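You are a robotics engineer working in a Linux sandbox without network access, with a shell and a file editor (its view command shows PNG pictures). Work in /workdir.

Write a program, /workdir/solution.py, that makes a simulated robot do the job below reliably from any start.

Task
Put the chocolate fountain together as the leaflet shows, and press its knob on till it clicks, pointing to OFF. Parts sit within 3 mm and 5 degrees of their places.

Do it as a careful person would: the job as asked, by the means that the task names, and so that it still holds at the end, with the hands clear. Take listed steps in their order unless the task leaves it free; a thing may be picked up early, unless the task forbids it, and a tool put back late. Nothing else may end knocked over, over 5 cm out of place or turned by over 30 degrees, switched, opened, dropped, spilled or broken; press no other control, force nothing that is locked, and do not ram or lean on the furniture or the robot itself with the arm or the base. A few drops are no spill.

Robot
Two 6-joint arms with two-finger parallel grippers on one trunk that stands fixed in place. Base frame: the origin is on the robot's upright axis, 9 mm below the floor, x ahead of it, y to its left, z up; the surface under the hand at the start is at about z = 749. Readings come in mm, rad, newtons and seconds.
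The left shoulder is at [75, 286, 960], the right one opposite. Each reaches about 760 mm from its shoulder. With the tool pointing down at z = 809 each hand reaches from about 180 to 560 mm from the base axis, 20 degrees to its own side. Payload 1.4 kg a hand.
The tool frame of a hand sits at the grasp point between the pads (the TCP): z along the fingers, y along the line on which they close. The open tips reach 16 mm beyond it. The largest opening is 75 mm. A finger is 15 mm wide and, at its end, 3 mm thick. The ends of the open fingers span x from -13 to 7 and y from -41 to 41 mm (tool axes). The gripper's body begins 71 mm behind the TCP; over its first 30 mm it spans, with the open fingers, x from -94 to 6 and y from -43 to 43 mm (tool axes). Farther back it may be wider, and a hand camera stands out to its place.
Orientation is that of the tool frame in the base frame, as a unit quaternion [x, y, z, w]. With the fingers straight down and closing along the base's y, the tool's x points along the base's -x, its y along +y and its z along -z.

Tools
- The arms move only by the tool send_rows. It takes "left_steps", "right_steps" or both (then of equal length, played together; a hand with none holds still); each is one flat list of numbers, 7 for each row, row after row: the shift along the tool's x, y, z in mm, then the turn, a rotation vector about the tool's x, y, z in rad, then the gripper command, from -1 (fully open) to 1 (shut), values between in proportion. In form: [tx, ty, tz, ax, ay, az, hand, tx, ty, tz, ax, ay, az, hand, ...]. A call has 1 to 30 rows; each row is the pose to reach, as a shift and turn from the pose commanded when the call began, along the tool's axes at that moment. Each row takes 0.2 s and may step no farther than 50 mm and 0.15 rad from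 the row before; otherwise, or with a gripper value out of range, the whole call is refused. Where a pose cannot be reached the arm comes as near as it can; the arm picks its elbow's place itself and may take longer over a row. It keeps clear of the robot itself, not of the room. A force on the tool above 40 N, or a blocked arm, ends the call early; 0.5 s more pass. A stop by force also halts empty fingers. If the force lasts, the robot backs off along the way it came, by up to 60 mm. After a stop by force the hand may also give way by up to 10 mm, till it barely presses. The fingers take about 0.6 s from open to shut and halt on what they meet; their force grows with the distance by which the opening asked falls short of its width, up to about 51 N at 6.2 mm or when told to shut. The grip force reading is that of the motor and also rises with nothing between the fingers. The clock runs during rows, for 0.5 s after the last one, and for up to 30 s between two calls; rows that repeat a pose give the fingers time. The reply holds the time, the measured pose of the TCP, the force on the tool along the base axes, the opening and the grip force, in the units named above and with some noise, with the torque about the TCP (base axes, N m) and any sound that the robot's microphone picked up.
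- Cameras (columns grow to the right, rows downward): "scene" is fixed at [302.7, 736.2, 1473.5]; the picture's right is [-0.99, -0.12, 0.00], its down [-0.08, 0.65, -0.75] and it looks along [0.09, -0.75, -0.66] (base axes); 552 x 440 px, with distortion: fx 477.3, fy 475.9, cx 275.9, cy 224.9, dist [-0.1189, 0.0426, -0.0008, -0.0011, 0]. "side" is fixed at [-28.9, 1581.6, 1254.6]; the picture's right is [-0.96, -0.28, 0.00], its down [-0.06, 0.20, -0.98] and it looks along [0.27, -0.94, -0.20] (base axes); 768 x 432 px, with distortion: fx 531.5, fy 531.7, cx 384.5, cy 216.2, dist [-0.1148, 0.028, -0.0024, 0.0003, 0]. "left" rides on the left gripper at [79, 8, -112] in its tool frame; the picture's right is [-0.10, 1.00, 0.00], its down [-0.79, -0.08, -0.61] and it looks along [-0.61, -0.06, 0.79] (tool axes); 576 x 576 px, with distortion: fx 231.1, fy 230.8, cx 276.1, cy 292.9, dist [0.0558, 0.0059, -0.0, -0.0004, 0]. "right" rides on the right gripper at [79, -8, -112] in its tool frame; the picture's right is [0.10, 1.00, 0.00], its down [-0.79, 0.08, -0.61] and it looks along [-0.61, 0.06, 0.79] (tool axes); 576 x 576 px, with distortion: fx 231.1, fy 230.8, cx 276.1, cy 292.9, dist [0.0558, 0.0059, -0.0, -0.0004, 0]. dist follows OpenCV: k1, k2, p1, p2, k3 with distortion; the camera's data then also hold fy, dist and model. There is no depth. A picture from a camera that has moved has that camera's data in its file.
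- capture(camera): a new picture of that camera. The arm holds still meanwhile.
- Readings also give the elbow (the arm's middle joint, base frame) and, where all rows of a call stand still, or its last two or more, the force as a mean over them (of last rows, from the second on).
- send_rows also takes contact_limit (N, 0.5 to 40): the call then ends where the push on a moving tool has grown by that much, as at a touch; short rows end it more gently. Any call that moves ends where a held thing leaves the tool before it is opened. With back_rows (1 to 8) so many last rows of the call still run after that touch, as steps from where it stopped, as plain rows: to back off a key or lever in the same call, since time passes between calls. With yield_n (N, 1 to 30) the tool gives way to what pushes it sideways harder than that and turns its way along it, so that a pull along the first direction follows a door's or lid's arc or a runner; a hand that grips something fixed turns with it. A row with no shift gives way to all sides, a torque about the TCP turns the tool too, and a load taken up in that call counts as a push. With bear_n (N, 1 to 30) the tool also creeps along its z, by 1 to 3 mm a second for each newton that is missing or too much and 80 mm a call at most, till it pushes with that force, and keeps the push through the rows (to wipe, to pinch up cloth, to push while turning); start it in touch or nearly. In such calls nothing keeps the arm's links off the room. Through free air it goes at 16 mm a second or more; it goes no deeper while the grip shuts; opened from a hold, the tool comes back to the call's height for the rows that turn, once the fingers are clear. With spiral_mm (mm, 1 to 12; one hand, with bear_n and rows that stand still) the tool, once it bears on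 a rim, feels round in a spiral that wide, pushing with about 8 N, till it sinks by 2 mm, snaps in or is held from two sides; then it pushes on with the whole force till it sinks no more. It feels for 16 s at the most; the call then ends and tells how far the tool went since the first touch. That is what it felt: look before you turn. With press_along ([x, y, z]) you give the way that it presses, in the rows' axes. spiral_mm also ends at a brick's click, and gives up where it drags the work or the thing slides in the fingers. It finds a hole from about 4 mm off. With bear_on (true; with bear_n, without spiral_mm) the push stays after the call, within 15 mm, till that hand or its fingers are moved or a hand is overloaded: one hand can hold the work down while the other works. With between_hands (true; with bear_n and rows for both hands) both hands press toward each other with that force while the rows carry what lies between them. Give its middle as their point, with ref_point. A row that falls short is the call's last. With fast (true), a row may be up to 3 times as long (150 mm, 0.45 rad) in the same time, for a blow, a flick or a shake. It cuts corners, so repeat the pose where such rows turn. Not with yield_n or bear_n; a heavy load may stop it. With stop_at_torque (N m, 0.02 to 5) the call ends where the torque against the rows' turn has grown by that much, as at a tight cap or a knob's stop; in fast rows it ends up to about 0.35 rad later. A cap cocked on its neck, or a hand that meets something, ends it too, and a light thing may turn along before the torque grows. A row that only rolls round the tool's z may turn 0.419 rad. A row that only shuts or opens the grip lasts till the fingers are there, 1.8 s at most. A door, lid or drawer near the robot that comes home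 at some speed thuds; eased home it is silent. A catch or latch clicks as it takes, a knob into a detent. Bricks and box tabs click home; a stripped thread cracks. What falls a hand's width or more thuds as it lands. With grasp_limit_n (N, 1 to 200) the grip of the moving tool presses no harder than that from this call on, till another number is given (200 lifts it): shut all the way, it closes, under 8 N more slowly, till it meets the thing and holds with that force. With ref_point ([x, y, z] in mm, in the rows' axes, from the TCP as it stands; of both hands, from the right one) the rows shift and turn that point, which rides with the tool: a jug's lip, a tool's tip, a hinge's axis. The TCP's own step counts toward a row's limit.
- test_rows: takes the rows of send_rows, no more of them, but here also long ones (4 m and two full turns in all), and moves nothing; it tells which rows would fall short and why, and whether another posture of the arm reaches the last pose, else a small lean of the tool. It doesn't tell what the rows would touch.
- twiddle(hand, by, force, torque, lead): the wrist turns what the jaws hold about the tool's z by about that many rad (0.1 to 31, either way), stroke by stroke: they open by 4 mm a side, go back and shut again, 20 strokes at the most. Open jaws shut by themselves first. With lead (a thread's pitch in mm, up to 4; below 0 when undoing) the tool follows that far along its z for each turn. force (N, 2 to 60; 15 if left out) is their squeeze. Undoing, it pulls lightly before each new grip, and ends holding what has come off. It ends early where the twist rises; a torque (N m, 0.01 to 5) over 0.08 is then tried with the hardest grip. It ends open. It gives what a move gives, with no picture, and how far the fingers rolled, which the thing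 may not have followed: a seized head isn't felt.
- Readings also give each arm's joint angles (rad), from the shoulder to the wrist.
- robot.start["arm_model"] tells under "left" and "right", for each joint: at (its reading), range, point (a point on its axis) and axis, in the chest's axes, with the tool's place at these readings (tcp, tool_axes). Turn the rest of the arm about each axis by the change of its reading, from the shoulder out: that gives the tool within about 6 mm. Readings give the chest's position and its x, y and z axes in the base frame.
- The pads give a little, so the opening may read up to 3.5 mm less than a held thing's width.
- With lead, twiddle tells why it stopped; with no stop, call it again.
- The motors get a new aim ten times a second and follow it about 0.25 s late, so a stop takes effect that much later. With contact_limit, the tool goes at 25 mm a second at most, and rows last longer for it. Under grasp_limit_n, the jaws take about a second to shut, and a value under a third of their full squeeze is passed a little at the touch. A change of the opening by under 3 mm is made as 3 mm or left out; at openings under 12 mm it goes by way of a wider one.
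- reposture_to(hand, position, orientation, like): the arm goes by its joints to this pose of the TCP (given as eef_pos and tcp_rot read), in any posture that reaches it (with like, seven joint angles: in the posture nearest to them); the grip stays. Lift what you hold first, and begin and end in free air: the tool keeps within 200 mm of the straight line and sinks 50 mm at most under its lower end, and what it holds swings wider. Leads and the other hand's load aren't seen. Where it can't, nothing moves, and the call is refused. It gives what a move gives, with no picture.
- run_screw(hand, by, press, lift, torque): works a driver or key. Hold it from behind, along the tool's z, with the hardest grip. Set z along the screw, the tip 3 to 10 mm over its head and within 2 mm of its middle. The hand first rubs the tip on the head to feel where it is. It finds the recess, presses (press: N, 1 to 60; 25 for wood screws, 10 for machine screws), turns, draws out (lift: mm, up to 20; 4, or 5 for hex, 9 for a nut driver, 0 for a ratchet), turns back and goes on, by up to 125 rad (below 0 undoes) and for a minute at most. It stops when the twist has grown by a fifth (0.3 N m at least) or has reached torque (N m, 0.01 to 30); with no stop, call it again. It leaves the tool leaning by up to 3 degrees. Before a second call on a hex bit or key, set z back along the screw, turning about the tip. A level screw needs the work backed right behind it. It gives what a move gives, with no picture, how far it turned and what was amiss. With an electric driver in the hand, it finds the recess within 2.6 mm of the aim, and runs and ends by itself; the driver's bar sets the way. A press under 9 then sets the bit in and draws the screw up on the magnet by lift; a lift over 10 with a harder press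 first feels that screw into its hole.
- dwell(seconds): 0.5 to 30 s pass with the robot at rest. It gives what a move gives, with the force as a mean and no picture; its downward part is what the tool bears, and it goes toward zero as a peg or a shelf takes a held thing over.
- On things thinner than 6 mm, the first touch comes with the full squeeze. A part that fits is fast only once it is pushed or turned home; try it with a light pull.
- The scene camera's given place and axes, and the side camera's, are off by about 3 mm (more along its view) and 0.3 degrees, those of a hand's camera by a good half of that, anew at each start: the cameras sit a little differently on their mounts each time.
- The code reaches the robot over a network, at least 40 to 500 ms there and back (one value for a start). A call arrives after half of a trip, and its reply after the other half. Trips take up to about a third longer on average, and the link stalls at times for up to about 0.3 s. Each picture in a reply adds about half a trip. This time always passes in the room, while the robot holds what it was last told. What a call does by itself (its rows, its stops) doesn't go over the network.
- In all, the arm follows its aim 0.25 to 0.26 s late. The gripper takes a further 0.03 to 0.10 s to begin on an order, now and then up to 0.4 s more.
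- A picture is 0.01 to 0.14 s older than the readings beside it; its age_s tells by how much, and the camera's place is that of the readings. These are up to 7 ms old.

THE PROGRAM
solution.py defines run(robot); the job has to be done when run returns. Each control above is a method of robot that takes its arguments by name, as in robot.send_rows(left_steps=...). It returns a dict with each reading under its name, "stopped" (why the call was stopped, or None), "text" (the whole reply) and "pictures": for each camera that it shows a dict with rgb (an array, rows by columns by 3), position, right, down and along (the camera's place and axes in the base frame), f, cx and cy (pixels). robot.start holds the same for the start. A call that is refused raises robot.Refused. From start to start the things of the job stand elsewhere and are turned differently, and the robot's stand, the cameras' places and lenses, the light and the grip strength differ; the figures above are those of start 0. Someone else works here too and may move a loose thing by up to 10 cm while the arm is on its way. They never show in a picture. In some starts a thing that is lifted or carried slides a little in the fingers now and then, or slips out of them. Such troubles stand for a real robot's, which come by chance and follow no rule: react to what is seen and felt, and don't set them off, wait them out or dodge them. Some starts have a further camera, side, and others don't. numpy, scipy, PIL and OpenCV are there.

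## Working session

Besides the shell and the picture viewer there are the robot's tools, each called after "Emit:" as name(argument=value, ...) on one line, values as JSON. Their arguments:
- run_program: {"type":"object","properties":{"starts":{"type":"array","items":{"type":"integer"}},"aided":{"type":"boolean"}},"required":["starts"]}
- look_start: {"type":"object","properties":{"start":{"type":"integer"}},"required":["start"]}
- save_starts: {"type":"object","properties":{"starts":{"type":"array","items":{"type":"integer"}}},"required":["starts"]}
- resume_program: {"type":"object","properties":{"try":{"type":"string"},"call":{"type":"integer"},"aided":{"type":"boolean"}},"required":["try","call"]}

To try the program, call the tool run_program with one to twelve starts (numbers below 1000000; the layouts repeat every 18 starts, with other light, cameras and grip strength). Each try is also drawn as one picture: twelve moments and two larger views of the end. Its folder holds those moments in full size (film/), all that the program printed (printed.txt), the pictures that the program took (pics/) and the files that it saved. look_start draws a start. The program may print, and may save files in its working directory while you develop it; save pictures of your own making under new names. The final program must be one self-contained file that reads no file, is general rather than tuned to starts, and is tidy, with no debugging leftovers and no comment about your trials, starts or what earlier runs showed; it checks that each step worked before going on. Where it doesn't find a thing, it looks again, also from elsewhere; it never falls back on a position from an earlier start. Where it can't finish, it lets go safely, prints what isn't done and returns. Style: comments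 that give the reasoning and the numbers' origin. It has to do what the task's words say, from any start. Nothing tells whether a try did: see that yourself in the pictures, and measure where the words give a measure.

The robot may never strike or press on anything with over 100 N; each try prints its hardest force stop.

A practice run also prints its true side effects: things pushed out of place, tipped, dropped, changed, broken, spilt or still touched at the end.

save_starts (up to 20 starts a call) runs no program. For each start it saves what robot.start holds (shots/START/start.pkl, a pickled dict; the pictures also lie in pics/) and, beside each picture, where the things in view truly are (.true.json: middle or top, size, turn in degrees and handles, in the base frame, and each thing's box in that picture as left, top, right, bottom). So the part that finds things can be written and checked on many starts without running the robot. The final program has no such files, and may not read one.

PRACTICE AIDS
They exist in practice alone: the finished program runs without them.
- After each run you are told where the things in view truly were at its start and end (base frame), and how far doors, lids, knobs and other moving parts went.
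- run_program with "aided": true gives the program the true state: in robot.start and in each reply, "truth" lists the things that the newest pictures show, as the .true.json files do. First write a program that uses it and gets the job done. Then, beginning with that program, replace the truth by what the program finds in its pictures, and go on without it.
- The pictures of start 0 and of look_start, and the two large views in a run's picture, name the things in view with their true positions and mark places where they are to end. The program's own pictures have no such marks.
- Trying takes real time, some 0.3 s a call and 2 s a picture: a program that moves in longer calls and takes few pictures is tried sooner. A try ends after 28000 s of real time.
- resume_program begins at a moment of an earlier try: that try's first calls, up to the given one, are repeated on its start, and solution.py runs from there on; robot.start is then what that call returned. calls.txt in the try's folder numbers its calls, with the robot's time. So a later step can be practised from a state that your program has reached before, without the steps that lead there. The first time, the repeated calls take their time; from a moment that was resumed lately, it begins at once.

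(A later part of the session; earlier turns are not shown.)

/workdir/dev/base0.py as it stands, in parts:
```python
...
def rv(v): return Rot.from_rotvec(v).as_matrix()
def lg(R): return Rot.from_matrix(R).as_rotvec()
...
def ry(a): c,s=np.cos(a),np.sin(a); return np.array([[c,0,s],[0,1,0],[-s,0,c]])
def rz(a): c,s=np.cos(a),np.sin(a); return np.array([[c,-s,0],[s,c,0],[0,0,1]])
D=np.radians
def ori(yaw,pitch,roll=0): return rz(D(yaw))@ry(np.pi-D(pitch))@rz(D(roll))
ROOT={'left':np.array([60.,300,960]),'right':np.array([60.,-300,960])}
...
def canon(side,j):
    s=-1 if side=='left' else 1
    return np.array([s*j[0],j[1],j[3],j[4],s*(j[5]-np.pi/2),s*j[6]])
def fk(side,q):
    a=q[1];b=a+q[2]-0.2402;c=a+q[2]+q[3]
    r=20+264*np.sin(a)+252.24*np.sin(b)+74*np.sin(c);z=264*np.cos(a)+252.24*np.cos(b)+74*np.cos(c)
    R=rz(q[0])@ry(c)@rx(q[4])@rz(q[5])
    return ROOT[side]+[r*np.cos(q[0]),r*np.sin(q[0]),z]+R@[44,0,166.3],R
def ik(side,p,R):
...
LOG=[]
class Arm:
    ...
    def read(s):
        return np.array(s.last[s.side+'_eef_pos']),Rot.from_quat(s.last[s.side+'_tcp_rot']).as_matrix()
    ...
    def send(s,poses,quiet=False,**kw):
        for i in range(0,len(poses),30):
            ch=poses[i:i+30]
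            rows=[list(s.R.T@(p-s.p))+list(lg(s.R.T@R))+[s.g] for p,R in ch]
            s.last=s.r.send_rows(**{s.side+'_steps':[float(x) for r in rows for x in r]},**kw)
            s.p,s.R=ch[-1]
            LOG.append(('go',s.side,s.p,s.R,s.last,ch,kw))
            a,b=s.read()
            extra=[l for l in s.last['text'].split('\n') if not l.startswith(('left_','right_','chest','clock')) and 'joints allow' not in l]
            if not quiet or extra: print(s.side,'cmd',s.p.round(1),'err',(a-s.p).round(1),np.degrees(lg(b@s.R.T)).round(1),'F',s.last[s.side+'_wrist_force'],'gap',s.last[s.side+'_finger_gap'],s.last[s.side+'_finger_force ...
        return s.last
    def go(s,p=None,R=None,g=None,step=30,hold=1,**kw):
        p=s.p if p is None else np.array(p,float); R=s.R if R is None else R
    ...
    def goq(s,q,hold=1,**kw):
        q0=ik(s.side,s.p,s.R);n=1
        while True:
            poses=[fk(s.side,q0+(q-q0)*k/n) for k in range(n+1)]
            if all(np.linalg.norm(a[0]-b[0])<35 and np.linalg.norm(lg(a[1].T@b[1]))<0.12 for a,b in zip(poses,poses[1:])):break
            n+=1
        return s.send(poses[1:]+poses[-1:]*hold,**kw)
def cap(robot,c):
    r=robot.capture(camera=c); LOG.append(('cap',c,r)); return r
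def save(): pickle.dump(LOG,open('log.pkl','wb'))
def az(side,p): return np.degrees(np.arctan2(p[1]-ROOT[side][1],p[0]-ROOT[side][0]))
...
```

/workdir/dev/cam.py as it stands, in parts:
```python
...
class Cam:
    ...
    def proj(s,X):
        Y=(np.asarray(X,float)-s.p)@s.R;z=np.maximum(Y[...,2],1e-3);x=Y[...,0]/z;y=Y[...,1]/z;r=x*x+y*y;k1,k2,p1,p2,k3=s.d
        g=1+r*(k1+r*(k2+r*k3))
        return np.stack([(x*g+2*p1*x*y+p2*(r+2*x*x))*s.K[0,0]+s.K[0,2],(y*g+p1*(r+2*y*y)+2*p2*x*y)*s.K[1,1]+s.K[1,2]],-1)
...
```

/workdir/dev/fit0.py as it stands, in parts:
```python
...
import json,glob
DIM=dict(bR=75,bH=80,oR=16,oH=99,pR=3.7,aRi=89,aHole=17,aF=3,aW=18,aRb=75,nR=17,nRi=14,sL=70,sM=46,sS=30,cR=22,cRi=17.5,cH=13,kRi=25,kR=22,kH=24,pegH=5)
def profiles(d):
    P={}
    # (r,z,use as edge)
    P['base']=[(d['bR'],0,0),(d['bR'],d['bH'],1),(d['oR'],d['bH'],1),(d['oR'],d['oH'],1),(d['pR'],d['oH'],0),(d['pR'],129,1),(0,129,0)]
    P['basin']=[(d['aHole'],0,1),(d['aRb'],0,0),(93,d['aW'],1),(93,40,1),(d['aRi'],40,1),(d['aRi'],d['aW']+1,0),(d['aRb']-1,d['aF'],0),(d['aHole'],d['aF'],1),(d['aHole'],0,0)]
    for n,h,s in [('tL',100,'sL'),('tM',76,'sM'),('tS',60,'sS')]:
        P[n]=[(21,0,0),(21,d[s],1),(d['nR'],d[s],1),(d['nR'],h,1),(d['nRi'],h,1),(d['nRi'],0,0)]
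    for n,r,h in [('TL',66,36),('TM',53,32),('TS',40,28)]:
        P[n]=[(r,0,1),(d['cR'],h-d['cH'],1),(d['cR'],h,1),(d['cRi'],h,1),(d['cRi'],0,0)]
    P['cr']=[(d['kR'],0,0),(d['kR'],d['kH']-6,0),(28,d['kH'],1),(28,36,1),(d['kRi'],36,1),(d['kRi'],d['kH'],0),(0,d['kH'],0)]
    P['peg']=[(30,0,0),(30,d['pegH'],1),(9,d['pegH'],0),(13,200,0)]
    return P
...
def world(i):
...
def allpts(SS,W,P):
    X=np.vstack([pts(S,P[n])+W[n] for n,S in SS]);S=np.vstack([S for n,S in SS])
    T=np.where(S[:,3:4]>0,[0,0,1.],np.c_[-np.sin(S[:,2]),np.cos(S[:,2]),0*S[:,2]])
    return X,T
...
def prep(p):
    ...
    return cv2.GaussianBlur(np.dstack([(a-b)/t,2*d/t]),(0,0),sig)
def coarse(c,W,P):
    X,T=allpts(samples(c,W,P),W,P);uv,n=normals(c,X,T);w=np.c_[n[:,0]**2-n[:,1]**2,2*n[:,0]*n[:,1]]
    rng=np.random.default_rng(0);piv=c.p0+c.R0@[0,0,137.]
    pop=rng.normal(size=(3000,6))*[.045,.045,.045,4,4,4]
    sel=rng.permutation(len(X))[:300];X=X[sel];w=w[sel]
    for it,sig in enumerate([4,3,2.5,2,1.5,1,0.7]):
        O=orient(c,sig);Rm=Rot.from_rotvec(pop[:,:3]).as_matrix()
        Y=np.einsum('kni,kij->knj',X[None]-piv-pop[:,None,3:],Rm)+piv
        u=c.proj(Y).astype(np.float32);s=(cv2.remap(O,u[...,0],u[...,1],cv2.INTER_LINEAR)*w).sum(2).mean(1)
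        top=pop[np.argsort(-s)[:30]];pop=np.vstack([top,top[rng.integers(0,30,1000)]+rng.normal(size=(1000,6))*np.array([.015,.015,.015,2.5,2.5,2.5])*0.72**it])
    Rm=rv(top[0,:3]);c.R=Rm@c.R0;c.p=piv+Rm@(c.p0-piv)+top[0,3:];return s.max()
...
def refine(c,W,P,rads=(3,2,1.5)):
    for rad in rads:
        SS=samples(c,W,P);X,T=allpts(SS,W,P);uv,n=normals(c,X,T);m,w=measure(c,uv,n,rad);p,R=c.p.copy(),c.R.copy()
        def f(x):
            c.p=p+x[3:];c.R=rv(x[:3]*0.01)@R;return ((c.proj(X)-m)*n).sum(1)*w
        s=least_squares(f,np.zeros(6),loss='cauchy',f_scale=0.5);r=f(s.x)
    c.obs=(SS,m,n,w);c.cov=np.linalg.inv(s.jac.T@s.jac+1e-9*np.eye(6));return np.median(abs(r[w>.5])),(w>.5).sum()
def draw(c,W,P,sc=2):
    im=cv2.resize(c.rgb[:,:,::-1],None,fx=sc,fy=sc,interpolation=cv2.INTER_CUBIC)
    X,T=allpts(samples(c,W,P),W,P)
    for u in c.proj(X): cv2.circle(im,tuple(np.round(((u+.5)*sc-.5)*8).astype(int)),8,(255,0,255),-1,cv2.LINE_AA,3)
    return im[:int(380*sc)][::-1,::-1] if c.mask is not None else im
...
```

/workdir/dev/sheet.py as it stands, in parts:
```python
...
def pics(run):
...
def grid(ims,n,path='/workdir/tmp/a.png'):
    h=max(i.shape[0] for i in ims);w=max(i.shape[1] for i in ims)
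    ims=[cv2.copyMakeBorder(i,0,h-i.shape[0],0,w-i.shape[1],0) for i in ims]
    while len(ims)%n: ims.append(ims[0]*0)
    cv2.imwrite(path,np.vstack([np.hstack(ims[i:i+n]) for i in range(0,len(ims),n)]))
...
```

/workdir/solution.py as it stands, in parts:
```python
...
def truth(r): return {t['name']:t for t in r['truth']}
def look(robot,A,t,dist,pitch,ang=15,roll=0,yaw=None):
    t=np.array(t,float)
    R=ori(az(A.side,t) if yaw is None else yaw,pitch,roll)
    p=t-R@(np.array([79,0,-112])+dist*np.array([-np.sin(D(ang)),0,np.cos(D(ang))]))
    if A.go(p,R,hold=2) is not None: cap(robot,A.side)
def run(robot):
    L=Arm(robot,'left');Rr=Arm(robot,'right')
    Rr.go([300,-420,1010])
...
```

View /workdir/tmp/a.png

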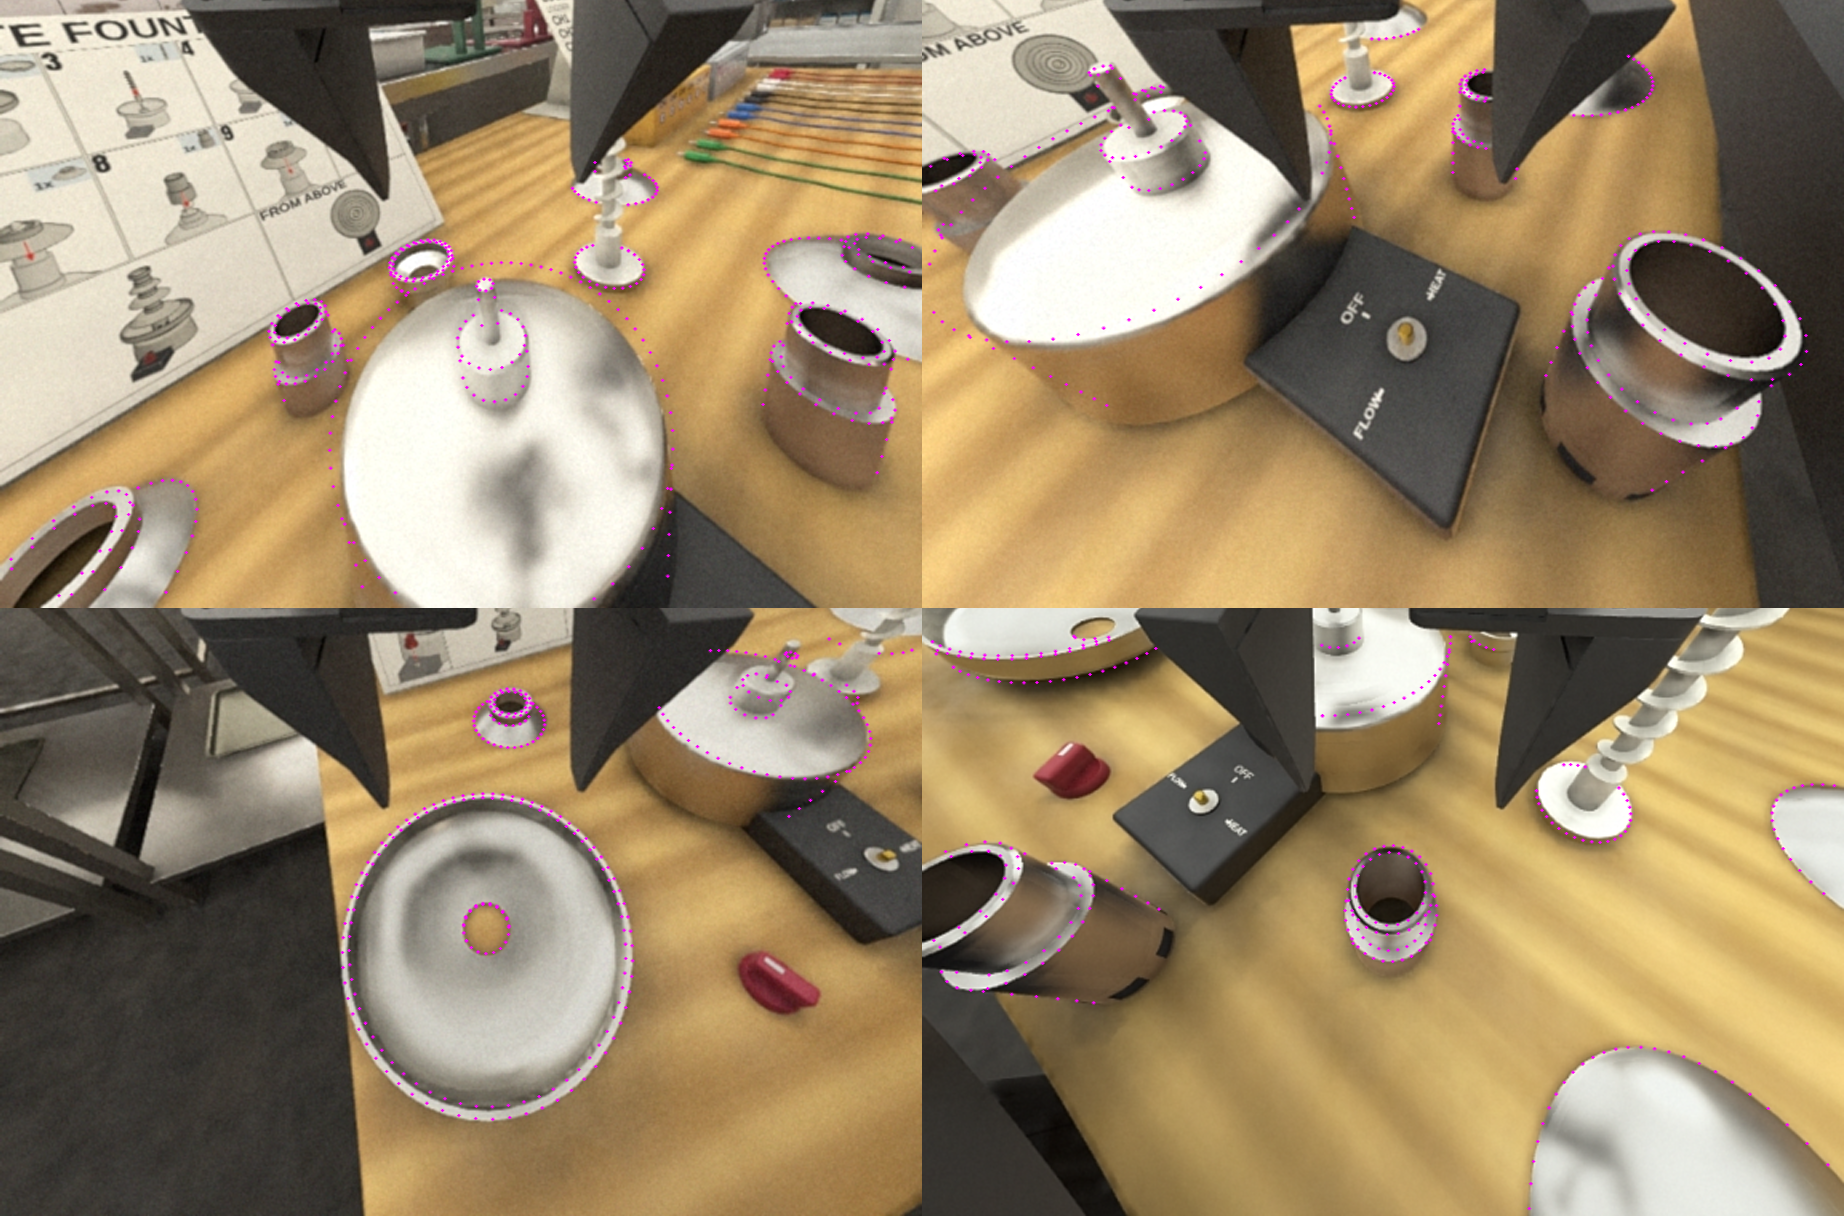

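```bash
cd /workdir; sed -i "s/DIM=dict(bR=75,bH=80,/DIM=dict(bR=75,bH2=70,bH=79,/; s/(d\['bR'\],d\['bH'\],1)/(d['bR'],d['bH2'],1)/; s/aRi=89/aRi=88/" dev/fit0.py
cat > dev/fit1.py <<'E'
from fit0 import *
def bundle(C,W,dim,rads=(4,3,2,1.5,1.2),free=None):
    names=list(profiles(dim));keys=free or list(dim);W0={n:W[n].copy() for n in names}
    for rad in rads:
        P=profiles(dim)
        for c in C: refine(c,W,P,(rad,))
        ng=len(keys)+2*len(names)
        for it in range(4):
            H=np.zeros((ng,ng));g=np.zeros(ng);back=[];allr=[]
            for c in C:
                SS,m,n,w=c.obs
                f=lambda W,dim:((c.proj(allpts(SS,W,profiles(dim))[0])-m)*n).sum(1)
                r=f(W,dim);J=[(f(W,{**dim,k:dim[k]+.01})-r)/.01 for k in keys]+[(f({**W,nm:W[nm]+np.eye(3)[a]*.01},dim)-r)/.01 for nm in names for a in(0,1)]
                p,R=c.p,c.R;Jc=[]
                for x in np.eye(6)*.01: c.p=p+x[3:];c.R=rv(x[:3]*.01)@R;Jc.append((f(W,dim)-r)/.01)
                c.p,c.R=p,R;J=np.array(J).T;Jc=np.array(Jc).T;ww=w*w/(1+(r/.4)**2);allr.append(r[w>.5])
                A=np.linalg.inv(Jc.T@(ww[:,None]*Jc));B=J.T@(ww[:,None]*Jc);gc=Jc.T@(ww*r)
                H+=J.T@(ww[:,None]*J)-B@A@B.T;g+=J.T@(ww*r)-B@A@gc;back.append((A,B,gc))
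            pr=np.r_[np.full(len(keys),.05),np.full(2*len(names),10)];H+=np.diag(pr);g[len(keys):]+=10*np.concatenate([(W[n]-W0[n])[:2] for n in names])
            x=-np.linalg.solve(H,g)
            for k,v in zip(keys,x): dim[k]+=v
            for i,nm in enumerate(names): W[nm][:2]+=x[len(keys)+2*i:][:2]
            for c,(A,B,gc) in zip(C,back): y=-A@(gc+B.T@x);c.p=c.p+y[3:];c.R=rv(y[:3]*.01)@c.R
        print(rad,np.median(abs(np.concatenate(allr))))
    print({k:round(float(v),2) for k,v in dim.items()});print({n:(W[n]-W0[n])[:2] for n in names})
if __name__=='__main__':
    W=world(0);dim=dict(DIM);P=profiles(dim);C=[prep(p) for p in pics('004')[:22]]
    for c in C: coarse(c,W,P);refine(c,W,P)
    bundle(C,W,dim);P=profiles(dim)
    for c in C: coarse(c,W,P);refine(c,W,P)
    W=world(0);bundle(C,W,dim,(2,1.5,1.2,1.2));P=profiles(dim)
    for k,c in enumerate(C):
        q=canon(c.name,c.pic['read'][c.name+'_joint angles']);p,R=fk(c.name,q);E=c.R@c.R0.T
        print(k,q,'rot(tool)',np.degrees(R.T@lg(E)).round(2),'tcp',(c.p+E@(p-c.p0)-p).round(1))
    grid([draw(C[k],W,P,1.6) for k in(1,11,13,18)],2)
    pickle.dump([(c.name,c.pic['read'],c.p0,c.R0,c.p,c.R,c.cov) for c in C],open('/workdir/tmp/poses004.pkl','wb'))
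E
cd dev; time python3 fit1.py
```

```text
4 0.3942784452242525
3 0.3167499023026772
2 0.2876727858305726
1.5 0.2741351597013748
1.2 0.26128120476530325
{'bR': 73.22, 'bH2': 68.04, 'bH': 74.31, 'oR': 15.56, 'oH': 97.44, 'pR': 3.96, 'aRi': 89.53, 'aHole': 17.65, 'aF': 3.55, 'aW': 18.32, 'aRb': 75.0, 'nR': 16.8, 'nRi': 13.25, 'sL': 70.1, 'sM': 46.13, 'sS': 30.06, 'cR': 23.06, 'cRi': 17.28, 'cH': 12.78, 'kRi': 24.82, 'kR': 20.86, 'kH': 24.06, 'pegH': 8.68}
{'base': array([-0.28, -0.24]), 'basin': array([ 0.026, -0.157]), 'tL': array([-0.309,  0.168]), 'tM': array([-0.21 ,  0.055]), 'tS': array([-0.13,  0.35]), 'TL': array([-0.132, -0.257]), 'TM': array([ 0.157, -0.082]), 'TS': array([ 0.589, -0.257]), 'cr': array([-0.005,  0.17 ]), 'peg': array([0.293, 0.25 ])}
2 0.6768468177708182
1.5 0.5546888805549365
1.2 0.4695799195553506
1.2 0.46061222073525254
{'bR': 73.18, 'bH2': 68.0, 'bH': 75.52, 'oR': 15.4, 'oH': 97.53, 'pR': 4.11, 'aRi': 89.87, 'aHole': 17.4, 'aF': 2.26, 'aW': 17.48, 'aRb': 75.0, 'nR': 16.64, 'nRi': 13.44, 'sL': 70.06, 'sM': 46.01, 'sS': 30.4, 'cR': 22.88, 'cRi': 17.42, 'cH': 12.83, 'kRi': 24.32, 'kR': 19.66, 'kH': 24.66, 'pegH': 8.94}
{'base': array([-0.009, -0.02 ]), 'basin': array([0.035, 0.152]), 'tL': array([-0.046, -0.031]), 'tM': array([-0.   , -0.007]), 'tS': array([ 0.001, -0.025]), 'TL': array([-0.014, -0.006]), 'TM': array([0.036, 0.029]), 'TS': array([-0.043, -0.057]), 'cr': array([-0.01 , -0.048]), 'peg': array([0.049, 0.014])}
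0 [-0.834  0.585  1.271  0.778 -0.012 -0.012] rot(tool) [-0.29  0.55 -0.14] tcp [ 0.6 -2.3  3.1]
1 [-0.829  0.223  2.269 -0.454  0.002 -0.009] rot(tool) [ 0.69 -0.67 -0.19] tcp [ 1.1  0.8 -1.7]
2 [-0.829  0.019  1.859  0.571  0.002  0.012] rot(tool) [-0.17  0.06  0.19] tcp [-1.  -2.5  0.9]
3 [-1.033  0.588  1.265  1.107 -0.009  0.003] rot(tool) [-0.28  0.73 -0.1 ] tcp [-0.7 -0.5  1.6]
4 [-1.035  0.808  1.204  0.963 -0.01  -0.002] rot(tool) [ 0.39  0.26 -0.19] tcp [ 0.6 -0.3  0.9]
5 [-0.935  0.48   1.588  1.073 -0.009  0.007] rot(tool) [ 0.2  -1.4  -0.32] tcp [-0.3  3.1  0.1]
6 [-0.934  0.756  1.485  0.908 -0.009 -0.   ] rot(tool) [-0.05  0.04  0.09] tcp [-0.7  0.1 -0.2]
7 [-0.922  0.065  2.545 -0.066  0.014 -0.   ] rot(tool) [-0.45  0.28 -0.19] tcp [-0.6 -1.2  0.2]
8 [-0.927  0.159  1.798  1.037 -0.005  0.009] rot(tool) [-0.09  0.05 -0.3 ] tcp [-0.9  1.2 -2. ]
9 [-0.372  0.412  1.482  1.279 -0.017 -0.014] rot(tool) [1.63 3.58 1.01] tcp [13.  -0.3  2.4]
10 [-0.372  0.724  1.354  1.112 -0.017 -0.019] rot(tool) [-1.74  0.61  0.33] tcp [ 2.5 -4.5  1.2]
11 [-0.379 -0.321  2.759 -0.026 -0.033 -0.012] rot(tool) [ 0.35 -0.2   0.16] tcp [ 4.5 -1.1 -2.9]
12 [-0.469  0.232  1.981  0.25  -0.042 -0.019] rot(tool) [ 0.5  -0.33  0.18] tcp [ 2.3 -0.7 -1.9]
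13 [-0.466  0.663  1.747 -0.002 -0.033 -0.007] rot(tool) [ 0.75 -0.78  0.69] tcp [-2.7  3.4  0.4]
14 [-0.464  0.309  1.649  0.714 -0.031  0.003] rot(tool) [-0.13 -0.56 -2.  ] tcp [-6.3  1.8 -2.7]
15 [-0.276  0.089  2.255  0.787 -0.005 -0.012] rot(tool) [1.   0.36 0.14] tcp [-1.4  1.   0.3]
16 [ 0.449  0.262  2.005  0.864 -0.011  0.005] rot(tool) [1.58 0.33 0.38] tcp [-0.7  0.9  2.6]
17 [ 0.991 -0.066  1.981  1.07  -0.014 -0.005] rot(tool) [ 1.89 -0.63  0.33] tcp [-0.1  1.5 -9.4]
18 [ 0.995 -0.449  2.574  0.421 -0.011  0.002] rot(tool) [ 0.16 -0.24 -0.45] tcp [ 1.4 -1.  -2.1]
19 [ 0.85  -0.503  2.574  0.532 -0.016  0.03 ] rot(tool) [0.39 0.26 0.04] tcp [-0.2 -2.9  2.1]
20 [ 0.819 -0.326  2.525 -0.08  -0.016  0.044] rot(tool) [0.12 1.   1.29] tcp [ 1.8 -1.8  2.6]
21 [ 0.827  0.241  2.461 -0.853 -0.002  0.056] rot(tool) [ 0.84 -0.27 -0.2 ] tcp [-4.3 -4.9  2.9]
real	0m34.407s
user	0m42.609s
sys	0m1.383s
```

View /workdir/tmp/a.png

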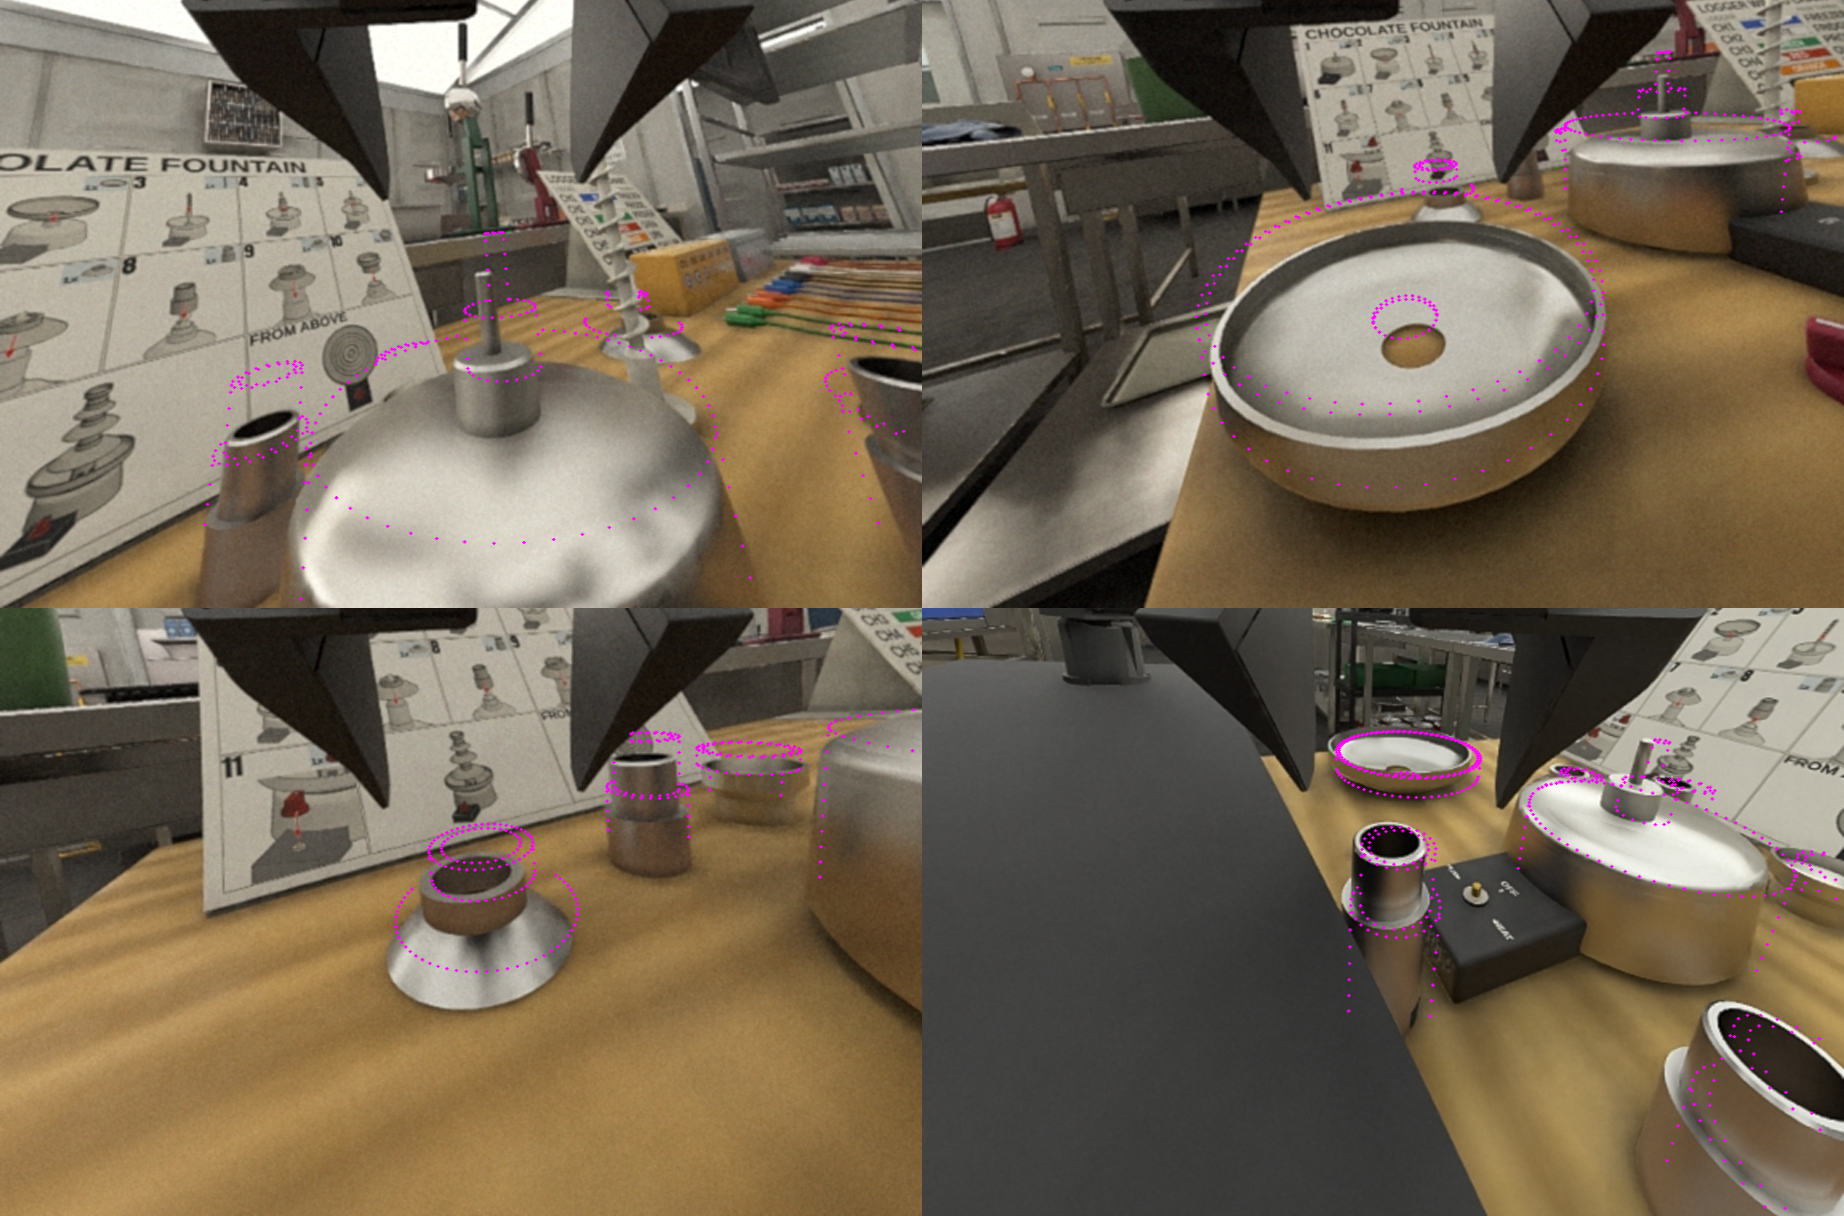

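```bash
cd /workdir; python3 - <<'E'
import re
s=open('dev/fit0.py').read()
s=s.replace("def coarse(c,W,P):\n","def coarse(c,W,P):\n    c.p,c.R=c.p0.copy(),c.R0.copy()\n")
s=re.sub(r"DIM=dict\(.*\)","DIM=dict(bR=73,bH2=68,bH=72,oR=16,oH=97,pR=4,aRi=89,aHole=17.5,aF=3.5,aW=18,aRb=75,nR=16.8,nRi=13.3,sL=70,sM=46,sS=30,cR=23,cRi=17.3,cH=13,kRi=25,kR=21,kH=24,pegH=9,nC=1.5)",s)
s=s.replace("P['base']=[(d['bR'],0,0),(d['bR'],d['bH2'],1),(d['oR'],d['bH'],1),(d['oR'],d['oH'],1),","P['base']=[(80,0,0),(d['bR'],d['bH2'],0),(d['oR'],d['bH'],1),(d['oR'],d['oH']-1.5,1),(d['oR']-1.5,d['oH'],0),")
s=s.replace("(d['nR'],h,1),(d['nRi'],h,1)","(d['nR'],h-d['nC'],1),(d['nR']-1.5,h,0),(d['nRi'],h,1)")
open('dev/fit0.py','w').write(s)
E
cd dev; sed -i 's/grid(\[draw(C\[k\],W,P,1.6) for k in(1,11,13,18)\],2)/grid([draw(C[k],W,P,1.6) for k in(1,18)],2)/' fit1.py; time python3 fit1.py
```

```text
4 0.2568470472922739
3 0.2429875571618874
2 0.23757061937913562
1.5 0.2342346167363265
1.2 0.22763263891484503
{'bR': 73.0, 'bH2': 68.0, 'bH': 75.16, 'oR': 16.83, 'oH': 97.07, 'pR': 3.93, 'aRi': 89.54, 'aHole': 17.58, 'aF': 3.96, 'aW': 20.39, 'aRb': 75.0, 'nR': 16.86, 'nRi': 13.33, 'sL': 69.86, 'sM': 45.94, 'sS': 29.9, 'cR': 23.03, 'cRi': 17.26, 'cH': 12.8, 'kRi': 24.8, 'kR': 20.89, 'kH': 23.99, 'pegH': 8.56, 'nC': 1.51}
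{'base': array([-0.237, -0.31 ]), 'basin': array([ 0.022, -0.138]), 'tL': array([-0.367,  0.064]), 'tM': array([-0.22 ,  0.043]), 'tS': array([0.032, 0.36 ]), 'TL': array([-0.14 , -0.166]), 'TM': array([ 0.113, -0.035]), 'TS': array([ 0.533, -0.24 ]), 'cr': array([-0.032,  0.19 ]), 'peg': array([0.295, 0.232])}
2 0.2358604128130416
1.5 0.23281807250643582
1.2 0.22705012667456836
1.2 0.22729299115451118
{'bR': 73.0, 'bH2': 68.0, 'bH': 75.16, 'oR': 16.84, 'oH': 97.07, 'pR': 3.92, 'aRi': 89.55, 'aHole': 17.58, 'aF': 3.96, 'aW': 20.52, 'aRb': 75.0, 'nR': 16.86, 'nRi': 13.33, 'sL': 69.86, 'sM': 45.93, 'sS': 29.88, 'cR': 23.03, 'cRi': 17.26, 'cH': 12.8, 'kRi': 24.79, 'kR': 20.9, 'kH': 24.01, 'pegH': 8.56, 'nC': 1.51}
{'base': array([-0.235, -0.31 ]), 'basin': array([ 0.018, -0.146]), 'tL': array([-0.368,  0.067]), 'tM': array([-0.217,  0.042]), 'tS': array([0.04 , 0.352]), 'TL': array([-0.14 , -0.163]), 'TM': array([ 0.116, -0.034]), 'TS': array([ 0.535, -0.239]), 'cr': array([-0.04 ,  0.194]), 'peg': array([0.293, 0.237])}
0 [-0.834  0.585  1.271  0.778 -0.012 -0.012] rot(tool) [-2.71 -3.46  0.64] tcp [-3.4 -9.6  5.4]
1 [-0.829  0.223  2.269 -0.454  0.002 -0.009] rot(tool) [-2.18 -3.21  0.89] tcp [-8.  -3.6 13. ]
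2 [-0.829  0.019  1.859  0.571  0.002  0.012] rot(tool) [-2.48 -3.52  0.86] tcp [-4.6 -9.3  9.4]
3 [-1.033  0.588  1.265  1.107 -0.009  0.003] rot(tool) [-2.97 -3.51  0.52] tcp [ -3.5 -13.9  -0.5]
4 [-1.035  0.808  1.204  0.963 -0.01  -0.002] rot(tool) [-3.09 -3.4   0.79] tcp [ -5.2 -13.1  -1.6]
5 [-0.935  0.48   1.588  1.073 -0.009  0.007] rot(tool) [-2.92 -3.75  0.72] tcp [ -3.  -12.5  -2.1]
6 [-0.934  0.756  1.485  0.908 -0.009 -0.   ] rot(tool) [-3.04 -3.59  0.64] tcp [ -3.1 -10.7  -2.6]
7 [-0.922  0.065  2.545 -0.066  0.014 -0.   ] rot(tool) [-2.52 -3.55  0.93] tcp [-3.1 -6.8  8.5]
8 [-0.927  0.159  1.798  1.037 -0.005  0.009] rot(tool) [-2.78 -3.78  0.67] tcp [ -2.5 -12.6   1.3]
9 [-0.372  0.412  1.482  1.279 -0.017 -0.014] rot(tool) [-2.36 -4.36  0.41] tcp [ 1.5 -4.  -0.4]
10 [-0.372  0.724  1.354  1.112 -0.017 -0.019] rot(tool) [-2.33 -4.18  0.48] tcp [ 0.1 -4.4 -0.8]
11 [-0.379 -0.321  2.759 -0.026 -0.033 -0.012] rot(tool) [-2.05 -4.13  0.45] tcp [-2.4 -0.8 12.2]
12 [-0.469  0.232  1.981  0.25  -0.042 -0.019] rot(tool) [-2.36 -3.88  0.32] tcp [-3.3 -2.7 11.8]
13 [-0.466  0.663  1.747 -0.002 -0.033 -0.007] rot(tool) [-2.18 -3.44  0.66] tcp [-5.9 -3.8 11.7]
14 [-0.464  0.309  1.649  0.714 -0.031  0.003] rot(tool) [-2.59 -3.84  0.49] tcp [-1.8 -4.8  8.4]
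15 [-0.276  0.089  2.255  0.787 -0.005 -0.012] rot(tool) [1.   0.31 0.1 ] tcp [-1.6  0.9  0.4]
16 [ 0.449  0.262  2.005  0.864 -0.011  0.005] rot(tool) [ 1.46 -0.    0.18] tcp [ 0.3 -1.6  0.7]
17 [ 0.991 -0.066  1.981  1.07  -0.014 -0.005] rot(tool) [1.9  0.48 0.09] tcp [ 2.  -3.5 -0.9]
18 [ 0.995 -0.449  2.574  0.421 -0.011  0.002] rot(tool) [ 1.75  0.49 -0.1 ] tcp [ 2.3 -4.7 -2.6]
19 [ 0.85  -0.503  2.574  0.532 -0.016  0.03 ] rot(tool) [ 1.76  0.26 -0.37] tcp [ 1.5 -3.9 -2.2]
20 [ 0.819 -0.326  2.525 -0.08  -0.016  0.044] rot(tool) [ 1.45  0.65 -0.26] tcp [-0.9 -2.  -3.8]
21 [ 0.827  0.241  2.461 -0.853 -0.002  0.056] rot(tool) [ 1.44  0.7  -0.16] tcp [ 0.8 -2.3 -5.5]
real	0m33.260s
user	0m41.579s
sys	0m1.157s
```

View /workdir/tmp/a.png

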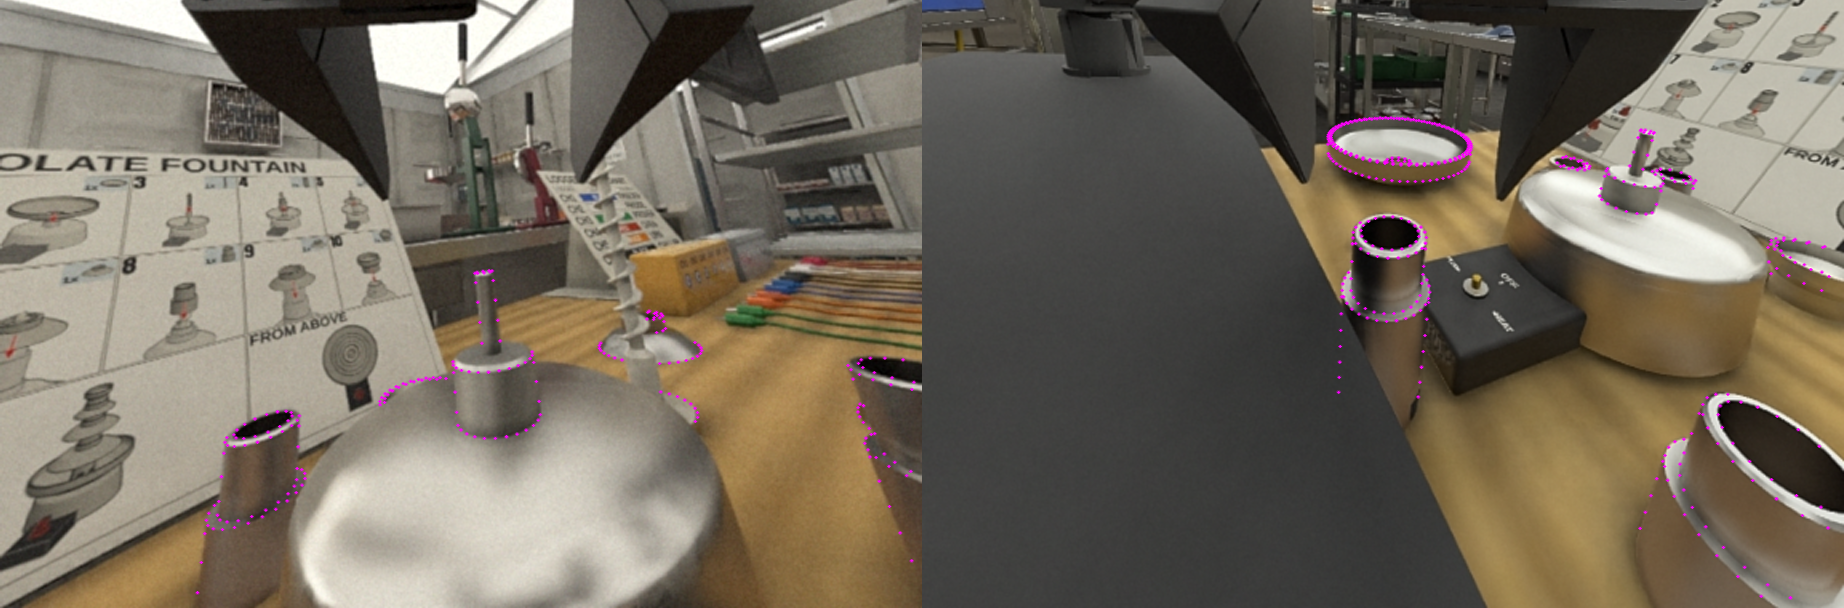

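```bash
cd /workdir; cat > dev/kin1.py <<'E'
from fit0 import *
def frames(side,q):
    a=q[1];b=a+q[2]-0.2402;c=a+q[2]+q[3];Z=rz(q[0]);dr=lambda a:Z@[np.sin(a),0,np.cos(a)]
    p0=ROOT[side];p1=p0+Z@[20,0,0];p2=p1+264*dr(a);p3=p2+252.24*dr(b);p4=p3+74*dr(c);p,R=fk(side,q)
    return [p0,p1,p2,p3,p4,p4],[Z[:,2],Z[:,1],Z[:,1],Z[:,1],(Z@ry(c))[:,0],R[:,2]],p,R
def grav(side,q):
    P,A,p,R=frames(side,q)
    ms=[(1,1.47,(P[1]+P[2])/2),(2,0.98,(P[2]+P[3])/2),(3,0.47,P[4]-A[4]*55),(4,0.4,P[4]+R[:,2]*5),(5,0.7,P[4]+R[:,2]*75)]
    return np.array([sum(A[j]@np.cross(c-P[j],[0,0,-9.81*m]) for k,m,c in ms if k>=j)/1000 for j in range(6)])
if __name__=='__main__':
  Dt=pickle.load(open('/workdir/tmp/poses004.pkl','rb'))
  for side in('left','right'):
    d=[e for e in Dt if e[0]==side]
    for name,sig in [('offs',[.05]*6+[.003]*3+[1.5]*3+[1e-6]*6+[1e-6]*6),('offs+tool',[.05]*6+[.05]*3+[10]*3+[1e-6]*6+[1e-6]*6),('offs+comp',[.05]*6+[.003]*3+[1.5]*3+[1e-6]*6+[.02]*6),('offs+base',[.05]*6+[.003]*3+[1.5]*3+[.02]*3+[10]*3+[1e-6]*6),('offs+tool+comp',[.05]*6+[.05]*3+[10]*3+[1e-6]*6+[.02]*6),('offs+base+comp',[.05]*6+[.003]*3+[1.5]*3+[.02]*3+[10]*3+[.02]*6),('all',[.05]*6+[.05]*3+[10]*3+[.02]*3+[10]*3+[.02]*6)]:
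        sig=np.array(sig)
        def res(x):
            x=x*sig;o=[]
            for _,rd,p0,R0,p1,R1,cov in d:
                q=canon(side,rd[side+'_joint angles']);p,R=fk(side,q);p=np.array(rd[side+'_eef_pos']);q=ik(side,p,R)
                cp=R.T@(p0-p);cR=R.T@R0
                pt,Rt=fk(side,q+x[:6]+x[18:24]*grav(side,q));B=rv(x[12:15])
                P=B@(pt+Rt@(cp+x[9:12])-ROOT[side])+ROOT[side]+x[15:18];Rr=B@Rt@rv(x[6:9])@cR
                a=np.array([0,-60,200.])
                o.append(np.r_[np.degrees(Rt.T@lg(R1@Rr.T)),p1+R1@a-P-Rr@a])
            return np.array(o)
        s=least_squares(lambda x:np.r_[(res(x)/([.1]*3+[.4]*3)).ravel(),x],np.zeros(24))
        print(side,name,res(s.x).std(0),'\n    ',(s.x*sig)[sig>1e-5])
E
cd dev; python3 kin1.py
```

```text
left offs [0.24  0.299 0.204 1.712 3.183 3.382] 
     [-0.01  -0.017  0.04  -0.079 -0.044 -0.001 -0.004 -0.008  0.005  0.833 -9.991 -5.835]
left offs+tool [0.287 0.351 0.225 1.699 2.848 3.394] 
     [ -0.01   -0.017   0.04    0.038   0.095  -0.002  -0.143  -0.126   0.009 -14.221  -2.513   7.754]
left offs+comp [0.247 0.338 0.202 1.436 3.254 1.892] 
     [ -0.011  -0.07    0.074  -0.083  -0.044  -0.001  -0.004  -0.004   0.005  -1.386 -10.118  -1.694  -0.      0.004  -0.003   0.01   -0.075   0.   ]
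left offs+base [0.108 0.242 0.121 0.846 0.653 0.481] 
     [ -0.005   0.025   0.001  -0.074  -0.037   0.004  -0.     -0.002  -0.     -0.421  -0.047  -3.234  -0.001  -0.019  -0.001 -16.833  -1.428   1.509]
left offs+tool+comp [0.286 0.391 0.221 1.401 2.971 1.924] 
     [ -0.01   -0.07    0.073   0.021   0.074   0.003  -0.122  -0.109   0.002 -15.235  -4.103  10.299   0.      0.003  -0.003   0.009  -0.056   0.   ]
left offs+base+comp [0.111 0.065 0.125 0.786 0.615 0.475] 
     [ -0.005   0.001   0.02   -0.082  -0.038   0.004   0.     -0.     -0.     -0.308  -0.007   0.287   0.     -0.017  -0.001 -16.054  -2.331   3.542   0.      0.001  -0.001
   0.01   -0.004   0.   ]
left all [0.107 0.06  0.129 0.787 0.601 0.479] 
     [ -0.005   0.001   0.02   -0.059  -0.05    0.007   0.012  -0.024  -0.005  -3.276  -1.13    3.283  -0.001  -0.018  -0.001 -16.036  -2.42    3.578   0.      0.001  -0.001
   0.01   -0.004   0.   ]
right offs [0.276 0.246 0.187 1.218 1.655 0.949] 
     [-0.     0.013 -0.004 -0.     0.024 -0.001  0.002 -0.001 -0.001  2.143  1.993 -1.576]
right offs+tool [0.271 0.193 0.165 1.158 1.713 0.867] 
     [-0.002  0.01  -0.003 -0.027 -0.067 -0.011  0.093  0.027  0.009  5.724 -0.749 -5.176]
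right offs+comp [0.276 0.148 0.184 1.19  1.576 0.626] 
     [-0.001  0.007 -0.003 -0.001  0.026 -0.001  0.    -0.001 -0.001  1.92   2.158 -0.098 -0.    -0.    -0.     0.008  0.019  0.   ]
right offs+base [0.095 0.204 0.108 0.527 0.487 0.199] 
     [ 0.004  0.011 -0.002  0.014  0.022  0.007  0.001 -0.002 -0.     1.055 -0.043 -3.025  0.003 -0.016  0.001  1.982  1.796 -4.629]
right offs+tool+comp [0.271 0.146 0.168 1.212 1.568 0.625] 
     [-0.002  0.007 -0.003 -0.029  0.046 -0.004 -0.02   0.028  0.001  5.576  3.83  -3.59  -0.    -0.    -0.     0.008  0.02   0.   ]
right offs+base+comp [0.085 0.091 0.111 0.439 0.521 0.13 ] 
     [ 0.005  0.     0.002  0.009  0.025  0.007 -0.    -0.001  0.     0.746 -0.141 -1.146  0.004 -0.016  0.001  1.975  2.109 -3.278  0.     0.001 -0.     0.007 -0.003  0.   ]
right all [0.084 0.086 0.11  0.436 0.489 0.138] 
     [ 0.004 -0.     0.002 -0.01   0.045  0.008 -0.021  0.018 -0.002  3.099  0.825 -3.412  0.004 -0.016  0.001  2.032  2.169 -3.297  0.     0.001  0.     0.008 -0.002  0.   ]
```

```bash
cd /workdir
python3 - <<'E'
s=open('/workdir/dev/base0.py').read()
s=s.replace("        return s.last\n    def go(","            if 'out of reach' in s.last['text']: s.sync();return s.last\n        return s.last\n    def sync(s):\n        s.p,s.R=s.read()\n        try: s.last=s.r.reposture_to(hand=s.side,position=list(s.p),orientation=list(Rot.from_matrix(s.R).as_quat()),like=s.last[s.side+'_joint angles'])\n        except s.r.Refused as e: print('refused',e)\n    def go(")
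s+='''
def look(robot,A,t,dist,pitch,ang=15,roll=0,yaw=None):
    t=np.array(t,float)
    R=ori(az(A.side,t) if yaw is None else yaw,pitch,roll)
    p=t-R@(np.array([79,0,-112])+dist*np.array([-np.sin(D(ang)),0,np.cos(D(ang))]))
    if A.go(p,R,hold=2) is not None: cap(robot,A.side)
'''
open('/workdir/dev/base0.py','w').write(s)
E
cat dev/base0.py > solution.py; cat >> solution.py <<'E'
def run(robot):
    L=Arm(robot,'left');Rr=Arm(robot,'right')
    Rr.go([300,-320,1060],ori(0,40))
    L.go([399,-77,1050],ori(-48,50))
    q0=ik('left',L.p,L.R)
    LOG.append(('mark','sweep'))
    for a in list(np.arange(0,.07,.005))+list(np.arange(.07,-.07,-.005))+list(np.arange(-.07,.01,.01)):
        L.send([fk('left',q0+a*np.array([1,1,-1,1,1,1]))],quiet=True)
    for k in range(4):
        r=robot.dwell(seconds=2);LOG.append(('go','left',L.p,L.R,r,[],{}))
    rng=np.random.default_rng(0)
    LOG.append(('mark','rand'))
    for k in range(25):
        L.goq(q0+rng.uniform(-.06,.06,6),hold=0,quiet=True)
        L.send([(L.p,L.R)],quiet=True)
    LOG.append(('mark','end'))
    L.go([480,60,1080],ori(-30,70))
    Rr.go([330,-150,1150],ori(50,75))
    look(robot,Rr,[420,95,1120],260,80,ang=10,yaw=60)
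    L.go(g=0,hold=3);cap(robot,'right');cap(robot,'left')
    L.go([480,60,1080],ori(-30,70,-90),hold=2);cap(robot,'right')
    L.go(g=-1,hold=3);cap(robot,'right')
    L.go([480,60,1080],ori(-30,70,0),hold=2)
    L.go([490,80,1080],ori(-30,70,90),hold=2);cap(robot,'right')
    L.go(g=0,hold=3);cap(robot,'right')
    L.go(g=1,hold=3);cap(robot,'right')
    save()
    print('\n'*3000)
E
```

```text
(no output)
```

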